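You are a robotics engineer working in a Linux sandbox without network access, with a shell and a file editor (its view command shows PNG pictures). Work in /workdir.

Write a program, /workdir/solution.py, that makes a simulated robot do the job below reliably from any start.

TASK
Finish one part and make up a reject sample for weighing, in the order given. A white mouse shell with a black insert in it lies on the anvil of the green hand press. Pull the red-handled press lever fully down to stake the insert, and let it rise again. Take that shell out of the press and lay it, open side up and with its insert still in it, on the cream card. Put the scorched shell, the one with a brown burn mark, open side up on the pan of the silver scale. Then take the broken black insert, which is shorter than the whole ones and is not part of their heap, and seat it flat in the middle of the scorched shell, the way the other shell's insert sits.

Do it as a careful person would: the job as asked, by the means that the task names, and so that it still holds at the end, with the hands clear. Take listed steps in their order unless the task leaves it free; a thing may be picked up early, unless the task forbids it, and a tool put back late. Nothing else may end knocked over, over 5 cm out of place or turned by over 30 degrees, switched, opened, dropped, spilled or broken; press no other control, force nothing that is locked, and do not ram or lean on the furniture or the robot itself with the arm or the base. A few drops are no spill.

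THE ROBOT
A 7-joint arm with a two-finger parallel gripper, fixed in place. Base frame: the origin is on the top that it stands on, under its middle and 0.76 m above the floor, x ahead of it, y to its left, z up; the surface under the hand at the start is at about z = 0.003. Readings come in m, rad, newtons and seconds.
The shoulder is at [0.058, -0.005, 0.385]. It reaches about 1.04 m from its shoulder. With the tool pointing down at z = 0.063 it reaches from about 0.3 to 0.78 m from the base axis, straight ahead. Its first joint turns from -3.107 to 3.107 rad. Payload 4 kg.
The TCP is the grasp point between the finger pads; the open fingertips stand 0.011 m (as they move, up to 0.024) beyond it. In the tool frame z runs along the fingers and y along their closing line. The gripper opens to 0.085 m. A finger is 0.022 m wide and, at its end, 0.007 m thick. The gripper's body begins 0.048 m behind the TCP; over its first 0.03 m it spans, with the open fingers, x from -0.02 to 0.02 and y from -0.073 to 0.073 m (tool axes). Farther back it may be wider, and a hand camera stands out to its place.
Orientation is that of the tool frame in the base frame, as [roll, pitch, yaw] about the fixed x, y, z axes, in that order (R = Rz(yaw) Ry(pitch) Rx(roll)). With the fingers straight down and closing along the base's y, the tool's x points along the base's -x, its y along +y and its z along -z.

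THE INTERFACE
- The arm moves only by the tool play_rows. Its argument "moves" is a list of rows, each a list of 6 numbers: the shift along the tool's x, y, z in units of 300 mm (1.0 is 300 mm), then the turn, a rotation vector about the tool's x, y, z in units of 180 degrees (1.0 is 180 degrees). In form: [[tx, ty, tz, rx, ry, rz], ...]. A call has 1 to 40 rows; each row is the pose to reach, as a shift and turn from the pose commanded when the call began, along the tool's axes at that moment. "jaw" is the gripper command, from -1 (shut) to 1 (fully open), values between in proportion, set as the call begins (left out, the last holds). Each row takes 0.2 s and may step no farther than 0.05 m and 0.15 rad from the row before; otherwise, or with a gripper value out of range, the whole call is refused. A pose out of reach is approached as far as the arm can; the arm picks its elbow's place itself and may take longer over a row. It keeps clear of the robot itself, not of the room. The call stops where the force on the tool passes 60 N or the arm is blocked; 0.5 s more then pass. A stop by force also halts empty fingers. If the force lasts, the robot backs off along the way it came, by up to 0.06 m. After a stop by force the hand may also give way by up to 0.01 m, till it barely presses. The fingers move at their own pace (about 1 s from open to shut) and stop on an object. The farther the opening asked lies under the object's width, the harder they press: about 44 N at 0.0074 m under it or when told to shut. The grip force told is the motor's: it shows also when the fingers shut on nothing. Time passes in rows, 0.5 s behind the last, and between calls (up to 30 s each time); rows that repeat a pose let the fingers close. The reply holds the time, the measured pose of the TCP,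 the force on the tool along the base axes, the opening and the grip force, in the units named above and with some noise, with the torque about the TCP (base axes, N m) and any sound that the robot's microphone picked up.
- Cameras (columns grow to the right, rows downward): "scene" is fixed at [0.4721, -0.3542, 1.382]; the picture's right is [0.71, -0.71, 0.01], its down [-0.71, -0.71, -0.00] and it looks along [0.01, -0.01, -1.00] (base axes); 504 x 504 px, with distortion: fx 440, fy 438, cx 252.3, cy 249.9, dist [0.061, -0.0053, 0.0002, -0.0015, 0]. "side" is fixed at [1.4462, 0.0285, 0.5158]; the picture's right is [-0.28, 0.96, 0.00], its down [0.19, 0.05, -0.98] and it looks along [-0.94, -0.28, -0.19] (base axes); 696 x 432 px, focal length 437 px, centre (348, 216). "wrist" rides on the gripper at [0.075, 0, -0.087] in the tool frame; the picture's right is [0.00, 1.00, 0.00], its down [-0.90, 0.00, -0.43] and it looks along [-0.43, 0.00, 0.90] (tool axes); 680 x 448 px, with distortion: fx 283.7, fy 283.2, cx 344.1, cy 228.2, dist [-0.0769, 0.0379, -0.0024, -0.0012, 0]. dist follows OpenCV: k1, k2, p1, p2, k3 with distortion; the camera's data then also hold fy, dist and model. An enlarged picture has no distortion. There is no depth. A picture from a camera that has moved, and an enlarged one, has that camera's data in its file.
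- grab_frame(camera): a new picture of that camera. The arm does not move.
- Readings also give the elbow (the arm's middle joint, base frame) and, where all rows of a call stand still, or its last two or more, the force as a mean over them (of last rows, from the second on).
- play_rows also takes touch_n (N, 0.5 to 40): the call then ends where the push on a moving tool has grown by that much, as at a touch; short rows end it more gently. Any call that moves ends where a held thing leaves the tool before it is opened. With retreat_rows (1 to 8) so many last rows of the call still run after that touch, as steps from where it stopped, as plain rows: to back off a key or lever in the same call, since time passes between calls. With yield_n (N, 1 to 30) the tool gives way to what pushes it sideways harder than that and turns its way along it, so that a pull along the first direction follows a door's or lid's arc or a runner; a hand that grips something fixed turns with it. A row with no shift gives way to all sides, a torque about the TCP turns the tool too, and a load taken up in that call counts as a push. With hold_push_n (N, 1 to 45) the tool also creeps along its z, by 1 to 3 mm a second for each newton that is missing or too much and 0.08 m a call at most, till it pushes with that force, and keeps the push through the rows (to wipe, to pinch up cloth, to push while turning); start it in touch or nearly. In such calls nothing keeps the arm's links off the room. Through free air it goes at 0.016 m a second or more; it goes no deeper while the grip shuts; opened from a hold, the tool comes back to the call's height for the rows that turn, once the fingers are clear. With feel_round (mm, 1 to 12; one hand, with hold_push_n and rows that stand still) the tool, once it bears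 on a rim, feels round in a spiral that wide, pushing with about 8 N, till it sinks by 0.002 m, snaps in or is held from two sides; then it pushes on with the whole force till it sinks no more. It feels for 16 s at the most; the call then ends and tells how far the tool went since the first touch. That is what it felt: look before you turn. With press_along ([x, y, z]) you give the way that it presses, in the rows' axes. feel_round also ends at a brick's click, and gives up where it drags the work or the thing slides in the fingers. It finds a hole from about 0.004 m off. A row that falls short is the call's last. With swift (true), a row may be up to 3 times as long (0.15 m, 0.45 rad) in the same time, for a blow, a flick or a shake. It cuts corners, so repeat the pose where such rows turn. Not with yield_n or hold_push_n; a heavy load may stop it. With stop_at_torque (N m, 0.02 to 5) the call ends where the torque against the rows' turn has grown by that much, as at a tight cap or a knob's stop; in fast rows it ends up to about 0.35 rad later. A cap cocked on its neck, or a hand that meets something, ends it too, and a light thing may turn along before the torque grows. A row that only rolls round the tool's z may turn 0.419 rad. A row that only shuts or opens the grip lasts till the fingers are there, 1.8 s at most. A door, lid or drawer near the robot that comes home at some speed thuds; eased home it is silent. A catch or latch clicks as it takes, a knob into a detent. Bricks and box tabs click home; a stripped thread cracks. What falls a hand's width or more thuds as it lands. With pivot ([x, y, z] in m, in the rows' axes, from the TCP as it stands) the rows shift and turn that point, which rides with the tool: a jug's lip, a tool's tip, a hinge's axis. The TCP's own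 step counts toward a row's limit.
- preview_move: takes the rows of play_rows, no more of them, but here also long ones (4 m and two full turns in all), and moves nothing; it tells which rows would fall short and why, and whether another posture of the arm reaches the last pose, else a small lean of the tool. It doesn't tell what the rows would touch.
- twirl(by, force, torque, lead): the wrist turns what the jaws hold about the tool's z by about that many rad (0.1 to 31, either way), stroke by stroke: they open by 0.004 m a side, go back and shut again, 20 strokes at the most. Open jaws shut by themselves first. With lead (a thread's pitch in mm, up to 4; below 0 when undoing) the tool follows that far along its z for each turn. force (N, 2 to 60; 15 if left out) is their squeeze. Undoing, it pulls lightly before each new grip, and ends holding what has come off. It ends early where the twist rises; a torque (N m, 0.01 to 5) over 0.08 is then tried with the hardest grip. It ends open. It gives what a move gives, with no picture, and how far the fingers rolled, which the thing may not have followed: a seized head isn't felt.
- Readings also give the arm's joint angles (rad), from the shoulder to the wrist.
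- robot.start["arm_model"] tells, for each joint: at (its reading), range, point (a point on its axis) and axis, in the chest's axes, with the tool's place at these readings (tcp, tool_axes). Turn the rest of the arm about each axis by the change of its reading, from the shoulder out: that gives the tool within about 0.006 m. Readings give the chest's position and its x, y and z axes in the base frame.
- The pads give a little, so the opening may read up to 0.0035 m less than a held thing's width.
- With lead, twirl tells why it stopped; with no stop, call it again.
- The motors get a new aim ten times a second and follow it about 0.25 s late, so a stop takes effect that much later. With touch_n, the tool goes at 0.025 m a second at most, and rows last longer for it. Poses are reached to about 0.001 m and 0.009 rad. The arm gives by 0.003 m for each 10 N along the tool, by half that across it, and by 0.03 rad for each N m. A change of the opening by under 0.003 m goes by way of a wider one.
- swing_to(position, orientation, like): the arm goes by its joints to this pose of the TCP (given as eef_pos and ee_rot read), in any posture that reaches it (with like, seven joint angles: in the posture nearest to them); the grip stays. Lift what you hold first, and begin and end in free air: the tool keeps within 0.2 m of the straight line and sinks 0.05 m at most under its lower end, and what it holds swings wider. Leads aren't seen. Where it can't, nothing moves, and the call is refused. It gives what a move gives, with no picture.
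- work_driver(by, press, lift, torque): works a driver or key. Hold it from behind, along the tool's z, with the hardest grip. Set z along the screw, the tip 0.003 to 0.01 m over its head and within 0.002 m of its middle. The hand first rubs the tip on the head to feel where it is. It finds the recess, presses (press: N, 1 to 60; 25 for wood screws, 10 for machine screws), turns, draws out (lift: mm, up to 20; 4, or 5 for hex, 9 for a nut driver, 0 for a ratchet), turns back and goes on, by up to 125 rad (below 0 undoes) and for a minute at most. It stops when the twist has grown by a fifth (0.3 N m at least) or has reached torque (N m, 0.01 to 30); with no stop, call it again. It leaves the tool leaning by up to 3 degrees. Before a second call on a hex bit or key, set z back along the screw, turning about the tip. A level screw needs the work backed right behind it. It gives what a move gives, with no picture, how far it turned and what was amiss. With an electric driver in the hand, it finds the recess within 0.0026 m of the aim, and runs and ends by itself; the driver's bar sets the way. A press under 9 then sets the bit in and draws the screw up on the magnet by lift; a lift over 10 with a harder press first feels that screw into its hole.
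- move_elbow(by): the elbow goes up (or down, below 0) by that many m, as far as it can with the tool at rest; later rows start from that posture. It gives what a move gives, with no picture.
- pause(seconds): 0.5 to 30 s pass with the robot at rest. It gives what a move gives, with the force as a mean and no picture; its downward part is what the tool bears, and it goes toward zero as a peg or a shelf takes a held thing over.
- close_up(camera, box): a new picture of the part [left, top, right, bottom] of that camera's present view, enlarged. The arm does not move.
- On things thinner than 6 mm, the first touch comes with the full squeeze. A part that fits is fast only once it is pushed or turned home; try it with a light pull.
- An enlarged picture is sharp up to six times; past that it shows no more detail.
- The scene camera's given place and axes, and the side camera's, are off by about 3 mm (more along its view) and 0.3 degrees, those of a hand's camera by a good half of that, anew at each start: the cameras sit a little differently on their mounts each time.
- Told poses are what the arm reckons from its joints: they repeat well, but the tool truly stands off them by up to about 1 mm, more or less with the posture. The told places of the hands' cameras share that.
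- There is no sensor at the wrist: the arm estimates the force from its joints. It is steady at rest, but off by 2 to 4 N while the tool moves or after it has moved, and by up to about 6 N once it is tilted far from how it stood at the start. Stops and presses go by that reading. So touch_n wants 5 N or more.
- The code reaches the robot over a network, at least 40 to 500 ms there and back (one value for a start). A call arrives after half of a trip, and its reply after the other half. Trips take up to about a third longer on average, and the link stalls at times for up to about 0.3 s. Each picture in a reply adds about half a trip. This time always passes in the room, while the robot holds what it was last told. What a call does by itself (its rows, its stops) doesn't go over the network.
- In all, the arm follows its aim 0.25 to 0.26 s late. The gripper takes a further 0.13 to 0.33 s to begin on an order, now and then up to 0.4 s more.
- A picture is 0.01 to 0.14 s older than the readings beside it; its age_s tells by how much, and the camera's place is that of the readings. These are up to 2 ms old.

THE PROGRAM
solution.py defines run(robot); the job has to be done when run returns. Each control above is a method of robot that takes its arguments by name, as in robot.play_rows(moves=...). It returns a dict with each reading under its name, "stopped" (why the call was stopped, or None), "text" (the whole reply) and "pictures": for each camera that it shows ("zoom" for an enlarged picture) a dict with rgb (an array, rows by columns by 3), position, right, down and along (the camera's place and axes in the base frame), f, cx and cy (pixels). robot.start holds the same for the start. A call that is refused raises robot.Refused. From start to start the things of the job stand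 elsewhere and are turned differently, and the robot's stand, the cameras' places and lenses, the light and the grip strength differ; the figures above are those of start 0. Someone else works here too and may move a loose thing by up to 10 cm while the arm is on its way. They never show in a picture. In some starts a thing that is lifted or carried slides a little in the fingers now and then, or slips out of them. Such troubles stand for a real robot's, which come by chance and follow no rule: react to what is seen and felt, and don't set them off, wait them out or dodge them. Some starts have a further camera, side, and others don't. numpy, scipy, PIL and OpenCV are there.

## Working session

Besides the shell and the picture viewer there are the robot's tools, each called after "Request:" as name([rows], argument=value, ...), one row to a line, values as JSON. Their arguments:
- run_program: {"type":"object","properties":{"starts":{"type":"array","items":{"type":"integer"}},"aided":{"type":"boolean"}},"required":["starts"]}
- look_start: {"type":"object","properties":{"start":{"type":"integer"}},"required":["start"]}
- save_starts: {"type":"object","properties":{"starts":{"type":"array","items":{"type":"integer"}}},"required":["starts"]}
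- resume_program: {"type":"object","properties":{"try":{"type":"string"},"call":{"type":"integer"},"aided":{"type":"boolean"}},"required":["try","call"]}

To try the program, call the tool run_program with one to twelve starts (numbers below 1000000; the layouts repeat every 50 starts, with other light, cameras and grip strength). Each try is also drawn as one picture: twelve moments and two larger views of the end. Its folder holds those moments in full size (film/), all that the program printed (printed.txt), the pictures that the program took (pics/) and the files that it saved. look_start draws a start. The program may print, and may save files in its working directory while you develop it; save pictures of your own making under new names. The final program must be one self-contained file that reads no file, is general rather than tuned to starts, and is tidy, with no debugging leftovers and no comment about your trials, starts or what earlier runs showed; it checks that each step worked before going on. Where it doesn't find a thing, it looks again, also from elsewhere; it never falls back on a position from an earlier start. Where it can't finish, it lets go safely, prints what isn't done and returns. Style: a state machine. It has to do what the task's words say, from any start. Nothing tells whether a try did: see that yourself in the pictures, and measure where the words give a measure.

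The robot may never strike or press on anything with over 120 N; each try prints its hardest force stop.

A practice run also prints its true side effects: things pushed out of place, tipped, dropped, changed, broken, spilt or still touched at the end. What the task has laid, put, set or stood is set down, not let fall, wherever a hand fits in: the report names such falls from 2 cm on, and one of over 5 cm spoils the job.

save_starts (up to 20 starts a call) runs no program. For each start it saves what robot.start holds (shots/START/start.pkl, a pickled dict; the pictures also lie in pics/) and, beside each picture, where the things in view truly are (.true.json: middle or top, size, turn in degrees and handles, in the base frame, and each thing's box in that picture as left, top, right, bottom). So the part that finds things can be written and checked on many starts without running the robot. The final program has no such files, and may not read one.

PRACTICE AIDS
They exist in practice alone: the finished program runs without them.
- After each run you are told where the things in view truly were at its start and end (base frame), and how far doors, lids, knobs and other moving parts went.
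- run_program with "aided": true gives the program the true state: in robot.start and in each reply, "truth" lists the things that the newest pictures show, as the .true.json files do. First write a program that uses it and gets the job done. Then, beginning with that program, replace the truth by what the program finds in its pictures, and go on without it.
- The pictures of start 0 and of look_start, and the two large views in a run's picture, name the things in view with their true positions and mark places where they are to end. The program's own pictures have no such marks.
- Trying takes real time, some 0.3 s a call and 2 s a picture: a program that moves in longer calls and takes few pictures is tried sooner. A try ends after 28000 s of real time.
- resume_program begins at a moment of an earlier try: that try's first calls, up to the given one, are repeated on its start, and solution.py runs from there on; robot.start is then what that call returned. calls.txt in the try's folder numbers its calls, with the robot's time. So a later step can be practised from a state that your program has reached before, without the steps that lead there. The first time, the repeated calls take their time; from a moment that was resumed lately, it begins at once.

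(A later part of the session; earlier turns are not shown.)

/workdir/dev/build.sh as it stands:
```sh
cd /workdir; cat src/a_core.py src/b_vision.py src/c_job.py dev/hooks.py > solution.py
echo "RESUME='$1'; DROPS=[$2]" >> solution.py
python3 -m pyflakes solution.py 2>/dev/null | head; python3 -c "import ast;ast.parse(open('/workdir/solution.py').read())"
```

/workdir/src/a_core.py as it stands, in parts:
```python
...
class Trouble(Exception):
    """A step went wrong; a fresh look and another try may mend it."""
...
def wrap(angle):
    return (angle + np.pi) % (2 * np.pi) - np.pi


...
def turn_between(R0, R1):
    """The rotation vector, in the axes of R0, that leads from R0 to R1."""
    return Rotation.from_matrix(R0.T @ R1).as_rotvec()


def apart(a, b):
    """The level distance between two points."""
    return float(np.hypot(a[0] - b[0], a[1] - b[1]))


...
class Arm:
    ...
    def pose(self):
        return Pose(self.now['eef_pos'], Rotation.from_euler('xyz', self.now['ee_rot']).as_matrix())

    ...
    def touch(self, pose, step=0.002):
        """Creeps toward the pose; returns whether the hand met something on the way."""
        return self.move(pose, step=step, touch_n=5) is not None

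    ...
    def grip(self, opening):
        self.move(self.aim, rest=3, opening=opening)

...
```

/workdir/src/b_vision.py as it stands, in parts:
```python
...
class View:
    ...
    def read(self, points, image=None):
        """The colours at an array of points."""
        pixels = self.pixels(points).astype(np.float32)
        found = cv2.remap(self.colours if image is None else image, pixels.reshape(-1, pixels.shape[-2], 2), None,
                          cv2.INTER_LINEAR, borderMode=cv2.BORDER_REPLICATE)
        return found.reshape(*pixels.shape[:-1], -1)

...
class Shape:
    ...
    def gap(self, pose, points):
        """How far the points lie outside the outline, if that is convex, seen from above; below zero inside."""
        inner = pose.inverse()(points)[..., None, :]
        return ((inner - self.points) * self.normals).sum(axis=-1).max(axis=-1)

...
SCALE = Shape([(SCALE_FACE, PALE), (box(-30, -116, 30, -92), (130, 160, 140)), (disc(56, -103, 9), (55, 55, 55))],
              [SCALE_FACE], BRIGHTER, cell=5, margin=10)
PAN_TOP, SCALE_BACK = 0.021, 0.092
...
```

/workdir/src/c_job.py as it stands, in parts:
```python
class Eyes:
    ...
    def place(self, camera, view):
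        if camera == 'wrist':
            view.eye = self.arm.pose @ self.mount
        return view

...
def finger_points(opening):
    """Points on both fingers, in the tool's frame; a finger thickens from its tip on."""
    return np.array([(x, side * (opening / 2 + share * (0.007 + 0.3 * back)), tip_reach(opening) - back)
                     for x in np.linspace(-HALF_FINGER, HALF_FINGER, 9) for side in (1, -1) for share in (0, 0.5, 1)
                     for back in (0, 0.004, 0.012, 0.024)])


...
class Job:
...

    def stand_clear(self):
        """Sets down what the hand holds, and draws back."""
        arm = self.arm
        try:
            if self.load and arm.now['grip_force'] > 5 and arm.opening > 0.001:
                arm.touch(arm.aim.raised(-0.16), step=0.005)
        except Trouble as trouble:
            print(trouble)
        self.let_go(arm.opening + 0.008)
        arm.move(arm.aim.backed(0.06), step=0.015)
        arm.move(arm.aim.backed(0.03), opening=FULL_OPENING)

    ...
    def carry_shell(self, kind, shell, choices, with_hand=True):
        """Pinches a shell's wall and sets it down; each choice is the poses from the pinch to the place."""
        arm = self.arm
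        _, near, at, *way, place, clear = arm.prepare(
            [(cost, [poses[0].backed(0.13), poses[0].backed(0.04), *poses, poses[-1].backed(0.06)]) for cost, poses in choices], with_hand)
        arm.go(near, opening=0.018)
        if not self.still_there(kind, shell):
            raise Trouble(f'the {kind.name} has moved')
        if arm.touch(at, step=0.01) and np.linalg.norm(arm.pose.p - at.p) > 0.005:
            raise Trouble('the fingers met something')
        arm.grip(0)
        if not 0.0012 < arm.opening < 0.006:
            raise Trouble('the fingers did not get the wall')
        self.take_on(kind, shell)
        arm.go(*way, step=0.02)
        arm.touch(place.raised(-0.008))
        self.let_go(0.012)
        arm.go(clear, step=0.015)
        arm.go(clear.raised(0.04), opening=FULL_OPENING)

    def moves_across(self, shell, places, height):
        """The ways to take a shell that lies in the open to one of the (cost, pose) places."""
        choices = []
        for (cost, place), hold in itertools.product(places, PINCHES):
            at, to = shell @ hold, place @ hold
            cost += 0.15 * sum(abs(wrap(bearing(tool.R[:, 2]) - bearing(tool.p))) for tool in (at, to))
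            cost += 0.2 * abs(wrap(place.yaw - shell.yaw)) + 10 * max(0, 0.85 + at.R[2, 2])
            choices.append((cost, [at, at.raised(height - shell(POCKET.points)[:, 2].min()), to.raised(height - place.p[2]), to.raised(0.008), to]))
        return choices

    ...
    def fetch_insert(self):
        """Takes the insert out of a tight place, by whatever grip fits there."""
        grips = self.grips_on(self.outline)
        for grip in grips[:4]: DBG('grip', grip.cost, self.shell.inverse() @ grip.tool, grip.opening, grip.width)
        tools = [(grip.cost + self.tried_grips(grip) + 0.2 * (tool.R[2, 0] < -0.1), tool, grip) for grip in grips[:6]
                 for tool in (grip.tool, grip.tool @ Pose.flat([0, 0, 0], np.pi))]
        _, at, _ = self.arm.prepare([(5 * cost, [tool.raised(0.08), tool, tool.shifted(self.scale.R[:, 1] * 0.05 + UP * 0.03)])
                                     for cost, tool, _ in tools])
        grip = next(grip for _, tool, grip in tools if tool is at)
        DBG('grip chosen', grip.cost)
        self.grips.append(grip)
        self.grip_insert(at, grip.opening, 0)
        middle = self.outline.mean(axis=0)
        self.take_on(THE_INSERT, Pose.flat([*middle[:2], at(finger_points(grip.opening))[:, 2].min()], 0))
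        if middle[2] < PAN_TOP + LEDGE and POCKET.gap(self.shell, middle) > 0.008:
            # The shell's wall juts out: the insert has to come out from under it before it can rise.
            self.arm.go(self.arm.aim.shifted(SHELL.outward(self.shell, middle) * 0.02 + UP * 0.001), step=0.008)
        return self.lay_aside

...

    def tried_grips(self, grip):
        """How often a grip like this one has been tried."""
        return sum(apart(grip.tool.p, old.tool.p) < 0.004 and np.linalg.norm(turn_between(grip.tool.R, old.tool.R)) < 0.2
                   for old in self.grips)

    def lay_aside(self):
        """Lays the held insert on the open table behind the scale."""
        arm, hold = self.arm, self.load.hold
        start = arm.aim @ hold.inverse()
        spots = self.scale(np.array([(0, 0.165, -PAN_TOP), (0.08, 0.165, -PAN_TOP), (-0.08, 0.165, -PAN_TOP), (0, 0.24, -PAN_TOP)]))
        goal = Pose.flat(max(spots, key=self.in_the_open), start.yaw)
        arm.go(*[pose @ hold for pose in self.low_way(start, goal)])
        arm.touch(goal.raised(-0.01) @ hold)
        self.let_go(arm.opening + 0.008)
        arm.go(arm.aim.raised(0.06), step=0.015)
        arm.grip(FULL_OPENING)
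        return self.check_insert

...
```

Request:
run_program(starts=[3,4,5,6,7,11,12,13], aided=true)

```text
start 3: the program ran to its end; ended at 379 s after 215 calls; force stops 0; side effects: none; picture: runs/035_start3/film.png
truly, at the start (base frame, m): press lever middle [0.642, -0.661, 0.364], turned to -0.0 degrees (shut 0.0, open 110.0); mouse shell middle [0.572, -0.63, 0.129], turned -49.0 degrees; batch card middle [0.389, -0.488, 0.003], turned -45.0 degrees; scorched mouse shell middle [0.658, -0.244, 0.014], turned 143.0 degrees; bench scale pan top [0.529, -0.334, 0.021], turned -45.0 degrees; broken button insert middle [0.624, -0.072, 0.002], turned -60.0 degrees; mouse shell seat top [0.658, -0.244, 0.002], turned 143.0 degrees
truly, at the end (base frame, m): press lever middle [0.642, -0.661, 0.364], turned to -0.0 degrees (shut 0.0, open 110.0); mouse shell middle [0.39, -0.488, 0.018], turned -46.0 degrees; batch card middle [0.389, -0.488, 0.003], turned -45.0 degrees; scorched mouse shell middle [0.64, -0.257, 0.014], turned 141.0 degrees; bench scale pan top [0.529, -0.334, 0.021], turned -45.0 degrees; broken button insert middle [0.624, -0.072, 0.002], turned -60.0 degrees; mouse shell seat top [0.64, -0.257, 0.002], turned 141.0 degrees; button insert middle [0.447, -0.216, 0.016], turned -156.0 degrees; button insert middle [0.471, -0.205, 0.011], turned 46.0 degrees; button insert middle [0.375, -0.259, 0.034], turned -145.0 degrees; button insert middle [0.433, -0.23, 0.01], turned 80.0 degrees; button insert middle [0.453, -0.177, 0.02], turned -2.0 degrees; button insert middle [0.38, -0.272, 0.03], turned -126.0 degrees; button insert middle [0.476, -0.194, 0.008], turned -137.0 degrees; button insert middle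 [0.422, -0.185, 0.02], turned -128.0 degrees; button insert middle [0.425, -0.209, 0.011], turned -35.0 degrees
truly, parts that move: press lever turns from 0 (shut) to 110 (open) degrees: -0 at the start, -0 to 105.1 on the way, -0 at the end; press ram slides from 0 (shut) to 31 (open) mm: 0 at the start, 0 to 29.2 on the way, 0 at the end; bench scale tare button slides from 0 (shut) to 2 (open) mm: -0 at the start, -0 to -0 on the way, -0 at the end
89 lay_part: TEST DROP p 170 []
180 weigh_shell: TEST DROP s 130 []
222 weigh_shell: the fingers met something
271 weigh_shell: the fingers met something
321 weigh_shell: the fingers met something
371 weigh_shell: the fingers met something
379 Not done: putting the scorched shell on the scale, seating the broken

start 4: the program ran to its end; ended at 406 s after 188 calls; force stops 0; side effects: none; picture: runs/035_start4/film.png
truly, at the start (base frame, m): press lever middle [0.571, -0.59, 0.364], turned to -0.0 degrees (shut 0.0, open 110.0); mouse shell middle [0.501, -0.56, 0.129], turned -49.0 degrees; batch card middle [0.302, -0.4, 0.003], turned 141.0 degrees; scorched mouse shell middle [0.572, -0.107, 0.014], turned -109.0 degrees; bench scale pan top [0.458, -0.263, 0.021], turned -45.0 degrees; broken button insert middle [0.52, 0.009, 0.002], turned -162.0 degrees; mouse shell seat top [0.572, -0.107, 0.002], turned -109.0 degrees
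truly, at the end (base frame, m): press lever middle [0.571, -0.59, 0.364], turned to -0.0 degrees (shut 0.0, open 110.0); mouse shell middle [0.301, -0.4, 0.018], turned -39.0 degrees; batch card middle [0.302, -0.4, 0.003], turned 142.0 degrees; scorched mouse shell middle [0.455, -0.266, 0.035], turned -46.0 degrees; bench scale pan top [0.458, -0.263, 0.021], turned -45.0 degrees; broken button insert middle [0.52, 0.009, 0.002], turned -162.0 degrees; mouse shell seat top [0.455, -0.266, 0.023], turned -46.0 degrees; button insert middle [0.309, -0.201, 0.03], turned -126.0 degrees; button insert middle [0.304, -0.189, 0.034], turned -145.0 degrees; bench scale middle [0.445, -0.276, 0.012], turned -45.0 degrees; button insert middle [0.313, -0.189, 0.023], turned -121.0 degrees; button insert middle [0.318, -0.182, 0.02], turned -11.0 degrees; button insert middle [0.321, -0.199, 0.015], turned -115.0 degrees; button insert middle [0.377, -0.146, 0.016], turned -156.0 degrees; button insert middle [0.293, -0.208, 0.024], turned 72.0 degrees; button insert middle [0.362, -0.159, 0.01], turned 80.0 degrees
truly, parts that move: press lever turns from 0 (shut) to 110 (open) degrees: -0 at the start, -0 to 105.3 on the way, -0 at the end; press ram slides from 0 (shut) to 31 (open) mm: 0 at the start, 0 to 29.3 on the way, 0 at the end; bench scale tare button slides from 0 (shut) to 2 (open) mm: -0 at the start, -0 to -0 on the way, -0 at the end
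104 lay_part: TEST DROP p 130 []
233 weigh_shell: TEST DROP s 120 []
308 weigh_shell: TEST DROP s 80 []
406 Done.

start 5: the program ran to its end; ended at 277 s after 151 calls; force stops 0; side effects: none; picture: runs/035_start5/film.png
truly, at the start (base frame, m): press lever middle [0.571, -0.59, 0.364], turned to -0.0 degrees (shut 0.0, open 110.0); mouse shell middle [0.501, -0.559, 0.129], turned -49.0 degrees; batch card middle [0.318, -0.417, 0.003], turned -45.0 degrees; scorched mouse shell middle [0.594, -0.141, 0.014], turned -45.0 degrees; bench scale pan top [0.458, -0.263, 0.021], turned -45.0 degrees; broken button insert middle [0.528, -0.043, 0.002], turned 20.0 degrees; mouse shell seat top [0.594, -0.141, 0.002], turned -45.0 degrees
truly, at the end (base frame, m): press lever middle [0.571, -0.59, 0.364], turned to -0.0 degrees (shut 0.0, open 110.0); mouse shell middle [0.318, -0.419, 0.018], turned -45.0 degrees; batch card middle [0.318, -0.417, 0.003], turned -45.0 degrees; scorched mouse shell middle [0.458, -0.266, 0.035], turned -46.0 degrees; bench scale pan top [0.458, -0.263, 0.021], turned -45.0 degrees; broken button insert middle [0.528, -0.043, 0.002], turned 20.0 degrees; mouse shell seat top [0.458, -0.266, 0.023], turned -46.0 degrees; button insert middle [0.309, -0.201, 0.03], turned -126.0 degrees; button insert middle [0.304, -0.188, 0.034], turned -145.0 degrees; bench scale middle [0.446, -0.276, 0.012], turned -45.0 degrees; button insert middle [0.313, -0.188, 0.023], turned -120.0 degrees; button insert middle [0.318, -0.182, 0.02], turned -11.0 degrees; button insert middle [0.377, -0.145, 0.016], turned -156.0 degrees; button insert middle [0.321, -0.199, 0.015], turned -115.0 degrees; button insert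 middle [0.362, -0.159, 0.01], turned 80.0 degrees; button insert middle [0.293, -0.208, 0.024], turned 72.0 degrees
truly, parts that move: press lever turns from 0 (shut) to 110 (open) degrees: -0 at the start, -0 to 105.2 on the way, -0 at the end; press ram slides from 0 (shut) to 31 (open) mm: 0 at the start, 0 to 29.3 on the way, 0 at the end; bench scale tare button slides from 0 (shut) to 2 (open) mm: -0 at the start, -0 to -0 on the way, -0 at the end
95 lay_part: TEST DROP p 110 []
200 weigh_shell: TEST DROP s 110 []
277 Done.

start 6: the program ran to its end; ended at 302 s after 173 calls; force stops 0; side effects: none; picture: runs/035_start6/film.png
truly, at the start (base frame, m): press lever middle [0.606, -0.625, 0.364], turned to -0.0 degrees (shut 0.0, open 110.0); mouse shell middle [0.537, -0.595, 0.129], turned -49.0 degrees; batch card middle [0.354, -0.452, 0.003], turned -45.0 degrees; scorched mouse shell middle [0.602, -0.088, 0.014], turned -18.0 degrees; bench scale pan top [0.494, -0.298, 0.021], turned -45.0 degrees; broken button insert middle [0.491, 0.105, 0.002], turned -43.0 degrees; mouse shell seat top [0.602, -0.088, 0.002], turned -18.0 degrees
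truly, at the end (base frame, m): press lever middle [0.606, -0.625, 0.364], turned to -0.0 degrees (shut 0.0, open 110.0); mouse shell middle [0.354, -0.455, 0.018], turned -46.0 degrees; batch card middle [0.354, -0.452, 0.003], turned -45.0 degrees; scorched mouse shell middle [0.492, -0.298, 0.035], turned -46.0 degrees; bench scale pan top [0.494, -0.298, 0.021], turned -45.0 degrees; broken button insert middle [0.491, 0.105, 0.002], turned -43.0 degrees; mouse shell seat top [0.492, -0.298, 0.023], turned -46.0 degrees; button insert middle [0.345, -0.236, 0.03], turned -126.0 degrees; button insert middle [0.34, -0.224, 0.034], turned -145.0 degrees; bench scale middle [0.481, -0.311, 0.012], turned -45.0 degrees; button insert middle [0.349, -0.224, 0.023], turned -120.0 degrees; button insert middle [0.412, -0.181, 0.016], turned -156.0 degrees; button insert middle [0.354, -0.217, 0.02], turned -11.0 degrees; button insert middle [0.357, -0.234, 0.015], turned -115.0 degrees; button insert middle [0.398, -0.195, 0.01], turned 80.0 degrees; button insert middle [0.329, -0.243, 0.024], turned 72.0 degrees
truly, parts that move: press lever turns from 0 (shut) to 110 (open) degrees: -0 at the start, -0 to 105.3 on the way, -0 at the end; press ram slides from 0 (shut) to 31 (open) mm: 0 at the start, 0 to 29.3 on the way, 0 at the end; bench scale tare button slides from 0 (shut) to 2 (open) mm: -0 at the start, -0 to -0 on the way, -0 at the end
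88 lay_part: TEST DROP p 160 []
189 weigh_shell: the scorched shell has moved
227 weigh_shell: TEST DROP s 100 []
302 Done.

start 7: the program ran to its end; ended at 303 s after 160 calls; force stops 0; side effects: none; picture: runs/035_start7/film.png
truly, at the start (base frame, m): press lever middle [0.606, -0.625, 0.364], turned to -0.0 degrees (shut 0.0, open 110.0); mouse shell middle [0.537, -0.595, 0.129], turned -49.0 degrees; batch card middle [0.354, -0.452, 0.003], turned -45.0 degrees; scorched mouse shell middle [0.603, -0.162, 0.014], turned 158.0 degrees; bench scale pan top [0.494, -0.298, 0.021], turned -45.0 degrees; broken button insert middle [0.516, -0.081, 0.002], turned 147.0 degrees; mouse shell seat top [0.603, -0.162, 0.002], turned 158.0 degrees
truly, at the end (base frame, m): press lever middle [0.606, -0.625, 0.364], turned to -0.0 degrees (shut 0.0, open 110.0); mouse shell middle [0.354, -0.453, 0.018], turned -46.0 degrees; batch card middle [0.354, -0.452, 0.003], turned -45.0 degrees; scorched mouse shell middle [0.495, -0.296, 0.035], turned 135.0 degrees; bench scale pan top [0.494, -0.298, 0.021], turned -45.0 degrees; broken button insert middle [0.516, -0.081, 0.002], turned 147.0 degrees; mouse shell seat top [0.495, -0.296, 0.023], turned 135.0 degrees; button insert middle [0.345, -0.236, 0.03], turned -126.0 degrees; button insert middle [0.34, -0.224, 0.034], turned -145.0 degrees; bench scale middle [0.481, -0.311, 0.012], turned -45.0 degrees; button insert middle [0.349, -0.224, 0.023], turned -120.0 degrees; button insert middle [0.354, -0.217, 0.02], turned -11.0 degrees; button insert middle [0.412, -0.181, 0.016], turned -156.0 degrees; button insert middle [0.357, -0.234, 0.015], turned -115.0 degrees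; button insert middle [0.398, -0.195, 0.01], turned 80.0 degrees; button insert middle [0.329, -0.243, 0.024], turned 72.0 degrees
truly, parts that move: press lever turns from 0 (shut) to 110 (open) degrees: -0 at the start, -0 to 105.2 on the way, -0 at the end; press ram slides from 0 (shut) to 31 (open) mm: 0 at the start, 0 to 29.3 on the way, 0 at the end; bench scale tare button slides from 0 (shut) to 2 (open) mm: -0 at the start, -0 to -0 on the way, -0 at the end
108 lay_part: TEST DROP p 150 []
220 weigh_shell: TEST DROP s 97 []
303 Done.

start 11: the program ran to its end; ended at 296 s after 155 calls; force stops 0; side effects: none; picture: runs/035_start11/film.png
truly, at the start (base frame, m): press lever middle [0.697, 0.677, 0.364], turned to -0.0 degrees (shut 0.0, open 110.0); mouse shell middle [0.666, 0.607, 0.129], turned 41.0 degrees; batch card middle [0.511, 0.423, 0.003], turned 56.0 degrees; scorched mouse shell middle [0.222, 0.682, 0.014], turned -81.0 degrees; bench scale pan top [0.369, 0.564, 0.021], turned 45.0 degrees; broken button insert middle [0.148, 0.552, 0.002], turned 6.0 degrees; mouse shell seat top [0.222, 0.682, 0.002], turned -81.0 degrees
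truly, at the end (base frame, m): press lever middle [0.697, 0.677, 0.364], turned to -0.0 degrees (shut 0.0, open 110.0); mouse shell middle [0.512, 0.422, 0.018], turned 55.0 degrees; batch card middle [0.511, 0.423, 0.003], turned 56.0 degrees; scorched mouse shell middle [0.369, 0.567, 0.035], turned -135.0 degrees; bench scale pan top [0.369, 0.564, 0.021], turned 45.0 degrees; broken button insert middle [0.148, 0.552, 0.002], turned 6.0 degrees; mouse shell seat top [0.369, 0.567, 0.023], turned -135.0 degrees; button insert middle [0.307, 0.415, 0.03], turned -36.0 degrees; button insert middle [0.295, 0.41, 0.034], turned -55.0 degrees; bench scale middle [0.382, 0.551, 0.012], turned 45.0 degrees; button insert middle [0.295, 0.419, 0.023], turned -31.0 degrees; button insert middle [0.252, 0.483, 0.016], turned -66.0 degrees; button insert middle [0.288, 0.424, 0.02], turned 79.0 degrees; button insert middle [0.305, 0.427, 0.015], turned -26.0 degrees; button insert middle [0.266, 0.468, 0.01], turned 170.0 degrees; button insert middle [0.314, 0.399, 0.024], turned 162.0 degrees
truly, parts that move: press lever turns from 0 (shut) to 110 (open) degrees: -0 at the start, -0 to 105.1 on the way, -0 at the end; press ram slides from 0 (shut) to 31 (open) mm: 0 at the start, 0 to 29.2 on the way, 0 at the end; bench scale tare button slides from 0 (shut) to 2 (open) mm: -0 at the start, -0 to -0 on the way, -0 at the end
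100 lay_part: TEST DROP p 150 []
217 weigh_shell: TEST DROP s 110 []
295 Done.

start 12: the program ran to its end; ended at 361 s after 200 calls; force stops 0; side effects: none; picture: runs/035_start12/film.png
truly, at the start (base frame, m): press lever middle [0.642, -0.661, 0.364], turned to -0.0 degrees (shut 0.0, open 110.0); mouse shell middle [0.572, -0.63, 0.129], turned -49.0 degrees; batch card middle [0.367, -0.453, 0.003], turned 132.0 degrees; scorched mouse shell middle [0.656, -0.235, 0.014], turned 144.0 degrees; bench scale pan top [0.529, -0.334, 0.021], turned -45.0 degrees; broken button insert middle [0.585, 0.038, 0.002], turned -127.0 degrees; mouse shell seat top [0.656, -0.235, 0.002], turned 144.0 degrees
truly, at the end (base frame, m): press lever middle [0.642, -0.661, 0.364], turned to -0.0 degrees (shut 0.0, open 110.0); mouse shell middle [0.368, -0.455, 0.018], turned -49.0 degrees; batch card middle [0.367, -0.453, 0.003], turned 132.0 degrees; scorched mouse shell middle [0.53, -0.333, 0.035], turned 134.0 degrees; bench scale pan top [0.529, -0.334, 0.021], turned -45.0 degrees; broken button insert middle [0.585, 0.038, 0.002], turned -127.0 degrees; mouse shell seat top [0.53, -0.333, 0.023], turned 134.0 degrees; button insert middle [0.38, -0.272, 0.03], turned -126.0 degrees; button insert middle [0.375, -0.259, 0.034], turned -145.0 degrees; bench scale middle [0.516, -0.346, 0.012], turned -45.0 degrees; button insert middle [0.384, -0.259, 0.023], turned -120.0 degrees; button insert middle [0.447, -0.216, 0.016], turned -156.0 degrees; button insert middle [0.389, -0.252, 0.02], turned -11.0 degrees; button insert middle [0.392, -0.27, 0.015], turned -115.0 degrees; button insert middle [0.433, -0.23, 0.01], turned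 80.0 degrees; button insert middle [0.364, -0.279, 0.024], turned 72.0 degrees
truly, parts that move: press lever turns from 0 (shut) to 110 (open) degrees: -0 at the start, -0 to 105.3 on the way, -0 at the end; press ram slides from 0 (shut) to 31 (open) mm: 0 at the start, 0 to 29.3 on the way, 0 at the end; bench scale tare button slides from 0 (shut) to 2 (open) mm: -0 at the start, -0 to -0 on the way, -0 at the end
109 lay_part: TEST DROP p 145 []
163 lay_part: TEST DROP p 100 []
206 lay_part: it slipped out of the fingers
300 weigh_shell: it slipped out of the fingers
361 Done.

start 13: the program ran to its end; ended at 387 s after 205 calls; force stops 0; side effects: none; picture: runs/035_start13/film.png
truly, at the start (base frame, m): press lever middle [0.606, -0.625, 0.364], turned to -0.0 degrees (shut 0.0, open 110.0); mouse shell middle [0.537, -0.595, 0.129], turned -49.0 degrees; batch card middle [0.354, -0.452, 0.003], turned -45.0 degrees; scorched mouse shell middle [0.598, -0.043, 0.014], turned -69.0 degrees; bench scale pan top [0.494, -0.298, 0.021], turned -45.0 degrees; broken button insert middle [0.538, 0.063, 0.002], turned -97.0 degrees; mouse shell seat top [0.598, -0.043, 0.002], turned -69.0 degrees
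truly, at the end (base frame, m): press lever middle [0.606, -0.625, 0.364], turned to -0.0 degrees (shut 0.0, open 110.0); mouse shell middle [0.353, -0.454, 0.018], turned -46.0 degrees; batch card middle [0.354, -0.452, 0.003], turned -45.0 degrees; scorched mouse shell middle [0.492, -0.3, 0.035], turned -45.0 degrees; bench scale pan top [0.494, -0.298, 0.021], turned -45.0 degrees; broken button insert middle [0.538, 0.063, 0.002], turned -97.0 degrees; mouse shell seat top [0.492, -0.3, 0.023], turned -45.0 degrees; button insert middle [0.345, -0.236, 0.03], turned -126.0 degrees; button insert middle [0.34, -0.224, 0.034], turned -145.0 degrees; bench scale middle [0.481, -0.311, 0.012], turned -45.0 degrees; button insert middle [0.349, -0.224, 0.023], turned -120.0 degrees; button insert middle [0.354, -0.217, 0.02], turned -11.0 degrees; button insert middle [0.412, -0.181, 0.016], turned -156.0 degrees; button insert middle [0.357, -0.234, 0.015], turned -115.0 degrees; button insert middle [0.398, -0.195, 0.01], turned 80.0 degrees; button insert middle [0.329, -0.243, 0.024], turned 72.0 degrees
truly, parts that move: press lever turns from 0 (shut) to 110 (open) degrees: -0 at the start, -0 to 105.4 on the way, -0 at the end; press ram slides from 0 (shut) to 31 (open) mm: 0 at the start, 0 to 29.3 on the way, 0 at the end; bench scale tare button slides from 0 (shut) to 2 (open) mm: -0 at the start, -0 to -0 on the way, -0 at the end
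93 lay_part: TEST DROP p 140 []
151 lay_part: it slipped out of the fingers
197 lay_part: it slipped out of the fingers
306 weigh_shell: TEST DROP s 102 []
387 Done.
```

```bash
cd /workdir; awk '$1>=180 && $1<=225' runs/035_start3/log.txt | grep -vE "TRUE (insert|seat|tilted mouse)|SCALE|scale \[" | cut -c1-170 | awk '/TRUE/{k=$5 $6 $7 $8 $9 $10; if(s[k]++) next} /fit \[view.* view/{if(f++>1) next} {print}' | tail -22
```

```text
 188         TRUE tilted scorched mouse shell [0.64 -0.257 0.014] 141 0
 193      swing <606.9 -249.4 123.5 y-22.3 t25.5> [-0.09, 0.88, 0.55, 1.8, -1.42, 0.41, 1.28]
 194    sightings view29 scorched shell [0.6348, -0.2609, 0.0] 0.13 -> [(0.79 <640.8 -257.9 0.0 y142.5 t0.0> SCORCHEDg) (0.69 <643.8 -257.9 3.0 y142.5 t0.0> SCORCHEDd)]
 196    sightings view30 scorched shell [0.6408, -0.2579, 0.0] 0.012 -> [(0.79 <640.8 -257.9 0.0 y142.5 t0.0> SCORCHEDg) (0.69 <643.8 -257.9 3.0 y142.5 t0.0> SCORCHEDd)]
 196    fit [view30] SCORCHEDg <640.8 -257.9 0.0 y142.5 t0.0> 0.0036 -> [<640.1 -257.7 0.0 y141.6 t0.0> 0.9322]
 196    fit [view30] SCORCHEDd <643.8 -257.9 3.0 y142.5 t0.0> 0.0036 -> [<639.9 -257.9 3.0 y141.1 t0.0> 0.8559]
 198      swing <578.3 -267.8 150.2 y-24.8 t25.5> [-0.11, 0.8, 0.58, 1.86, -1.38, 0.42, 1.27]
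 199      spot view31 GROUNDLESS [[0.6842 <638.7 -262.5 21.0 y142.5 t0.0>]]
 199      spot view31 GROUNDLESS [[0.8345 <631.8 -266.3 2.5 y147.6 t33.0>]]
 205      swing <556.0 -171.1 123.8 y-51.5 t60.5> [0.1, 1.07, -0.03, 2.2, -0.96, -1.14, -0.1]
 206    fit [view31 view32] SCORCHEDg <633.0 -265.4 -5.5 y147.6 t33.0> 0.0036 -> [<633.1 -265.9 -7.4 y140.4 t21.9> 0.8136]
 206    fit [view31 view32] SCORCHEDg <630.1 -271.6 0.5 y147.6 t52.5> 0.0036 -> [<632.5 -271.7 -8.2 y144.5 t29.5> 0.7712]
 206 == weigh_shell
 217      swing <515.3 -250.8 142.9 y98.3 t30.3> [-0.58, 0.73, 0.22, 2.01, 1.6, -0.53, 0.72]
 219      move 1 <560.3 -245.4 65.2 y98.3 t30.3> at <560.0 -244.5 65.5 y98.1 t30.3> op 0.0177 0 F [-1.1 0.2 -0.4]  
 220      spot view33 BURN_MARK [[0.6207 <639.0 -256.5 -2.6 y140.3 t0.9>]]
 220    still_there scorched shell <641.3 -258.4 -2.5 y140.3 t0.9> -> True
 222      move 1 <580.4 -243.0 30.6 y98.3 t30.3> at <570.5 -244.0 48.9 y98.1 t30.3> op 0.0177 0 F [-1.5 -1.4 2.2] stopped in row 4: the force on the tool changed by 
 222 !! weigh_shell: the fingers met something
 222 == stand_clear
 224      move 1 <570.5 -244.0 48.9 y98.1 t30.3> at <570.0 -244.3 49.1 y98.1 t30.3> op 0.0257 0.1 F [1.1 0.4 2.1]  
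 225      move 1 <540.3 -247.6 100.8 y98.1 t30.3> at <539.3 -247.8 100.3 y98.1 t30.3> op 0.0257 0 F [0.8 -0.7 -0.7]  
```

```bash
cd /workdir && python3 - <<'E'
p='src/c_job.py'; s=open(p).read()
a=s.index("    def tried_grips(self, grip):"); b=s.index("    def lay_aside(self):")
s=s[:a]+s[b:]
s=s.replace('''    def stand_clear(self):''','''    def times_tried(self, tool):
        """How often the hand has gripped at about that pose."""
        return sum(apart(tool.p, old.p) < 0.005 and np.linalg.norm(turn_between(tool.R, old.R)) < 0.2 for old in self.grips)

    def stand_clear(self):''')
s=s.replace('''        tools = [(grip.cost + self.tried_grips(grip) + 0.2 * (tool.R[2, 0] < -0.1), tool, grip) for grip in grips[:6]''','''        tools = [(grip.cost + self.times_tried(grip.tool) + 0.2 * (tool.R[2, 0] < -0.1), tool, grip) for grip in grips[:6]''')
s=s.replace("        self.grips.append(grip)\n","        self.grips.append(grip.tool)\n")
s=s.replace('''            raise Trouble(f'the {kind.name} has moved')
        if arm.touch(at''','''            raise Trouble(f'the {kind.name} has moved')
        self.grips.append(at)
        if arm.touch(at''')
s=s.replace('''            cost += 0.2 * abs(wrap(place.yaw - shell.yaw)) + 10 * max(0, 0.85 + at.R[2, 2])
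''','''            cost += 0.2 * abs(wrap(place.yaw - shell.yaw)) + 10 * max(0, 0.85 + at.R[2, 2]) + self.times_tried(at)
            tips = at(finger_points(0.018))
            cost += 5 * np.any((SCALE.gap(self.scale, tips) < 0.012) & (tips[:, 2] < PAN_TOP + 0.004))
''')
open(p,'w').write(s)
E
sh dev/build.sh
```

```text
(no output)
```

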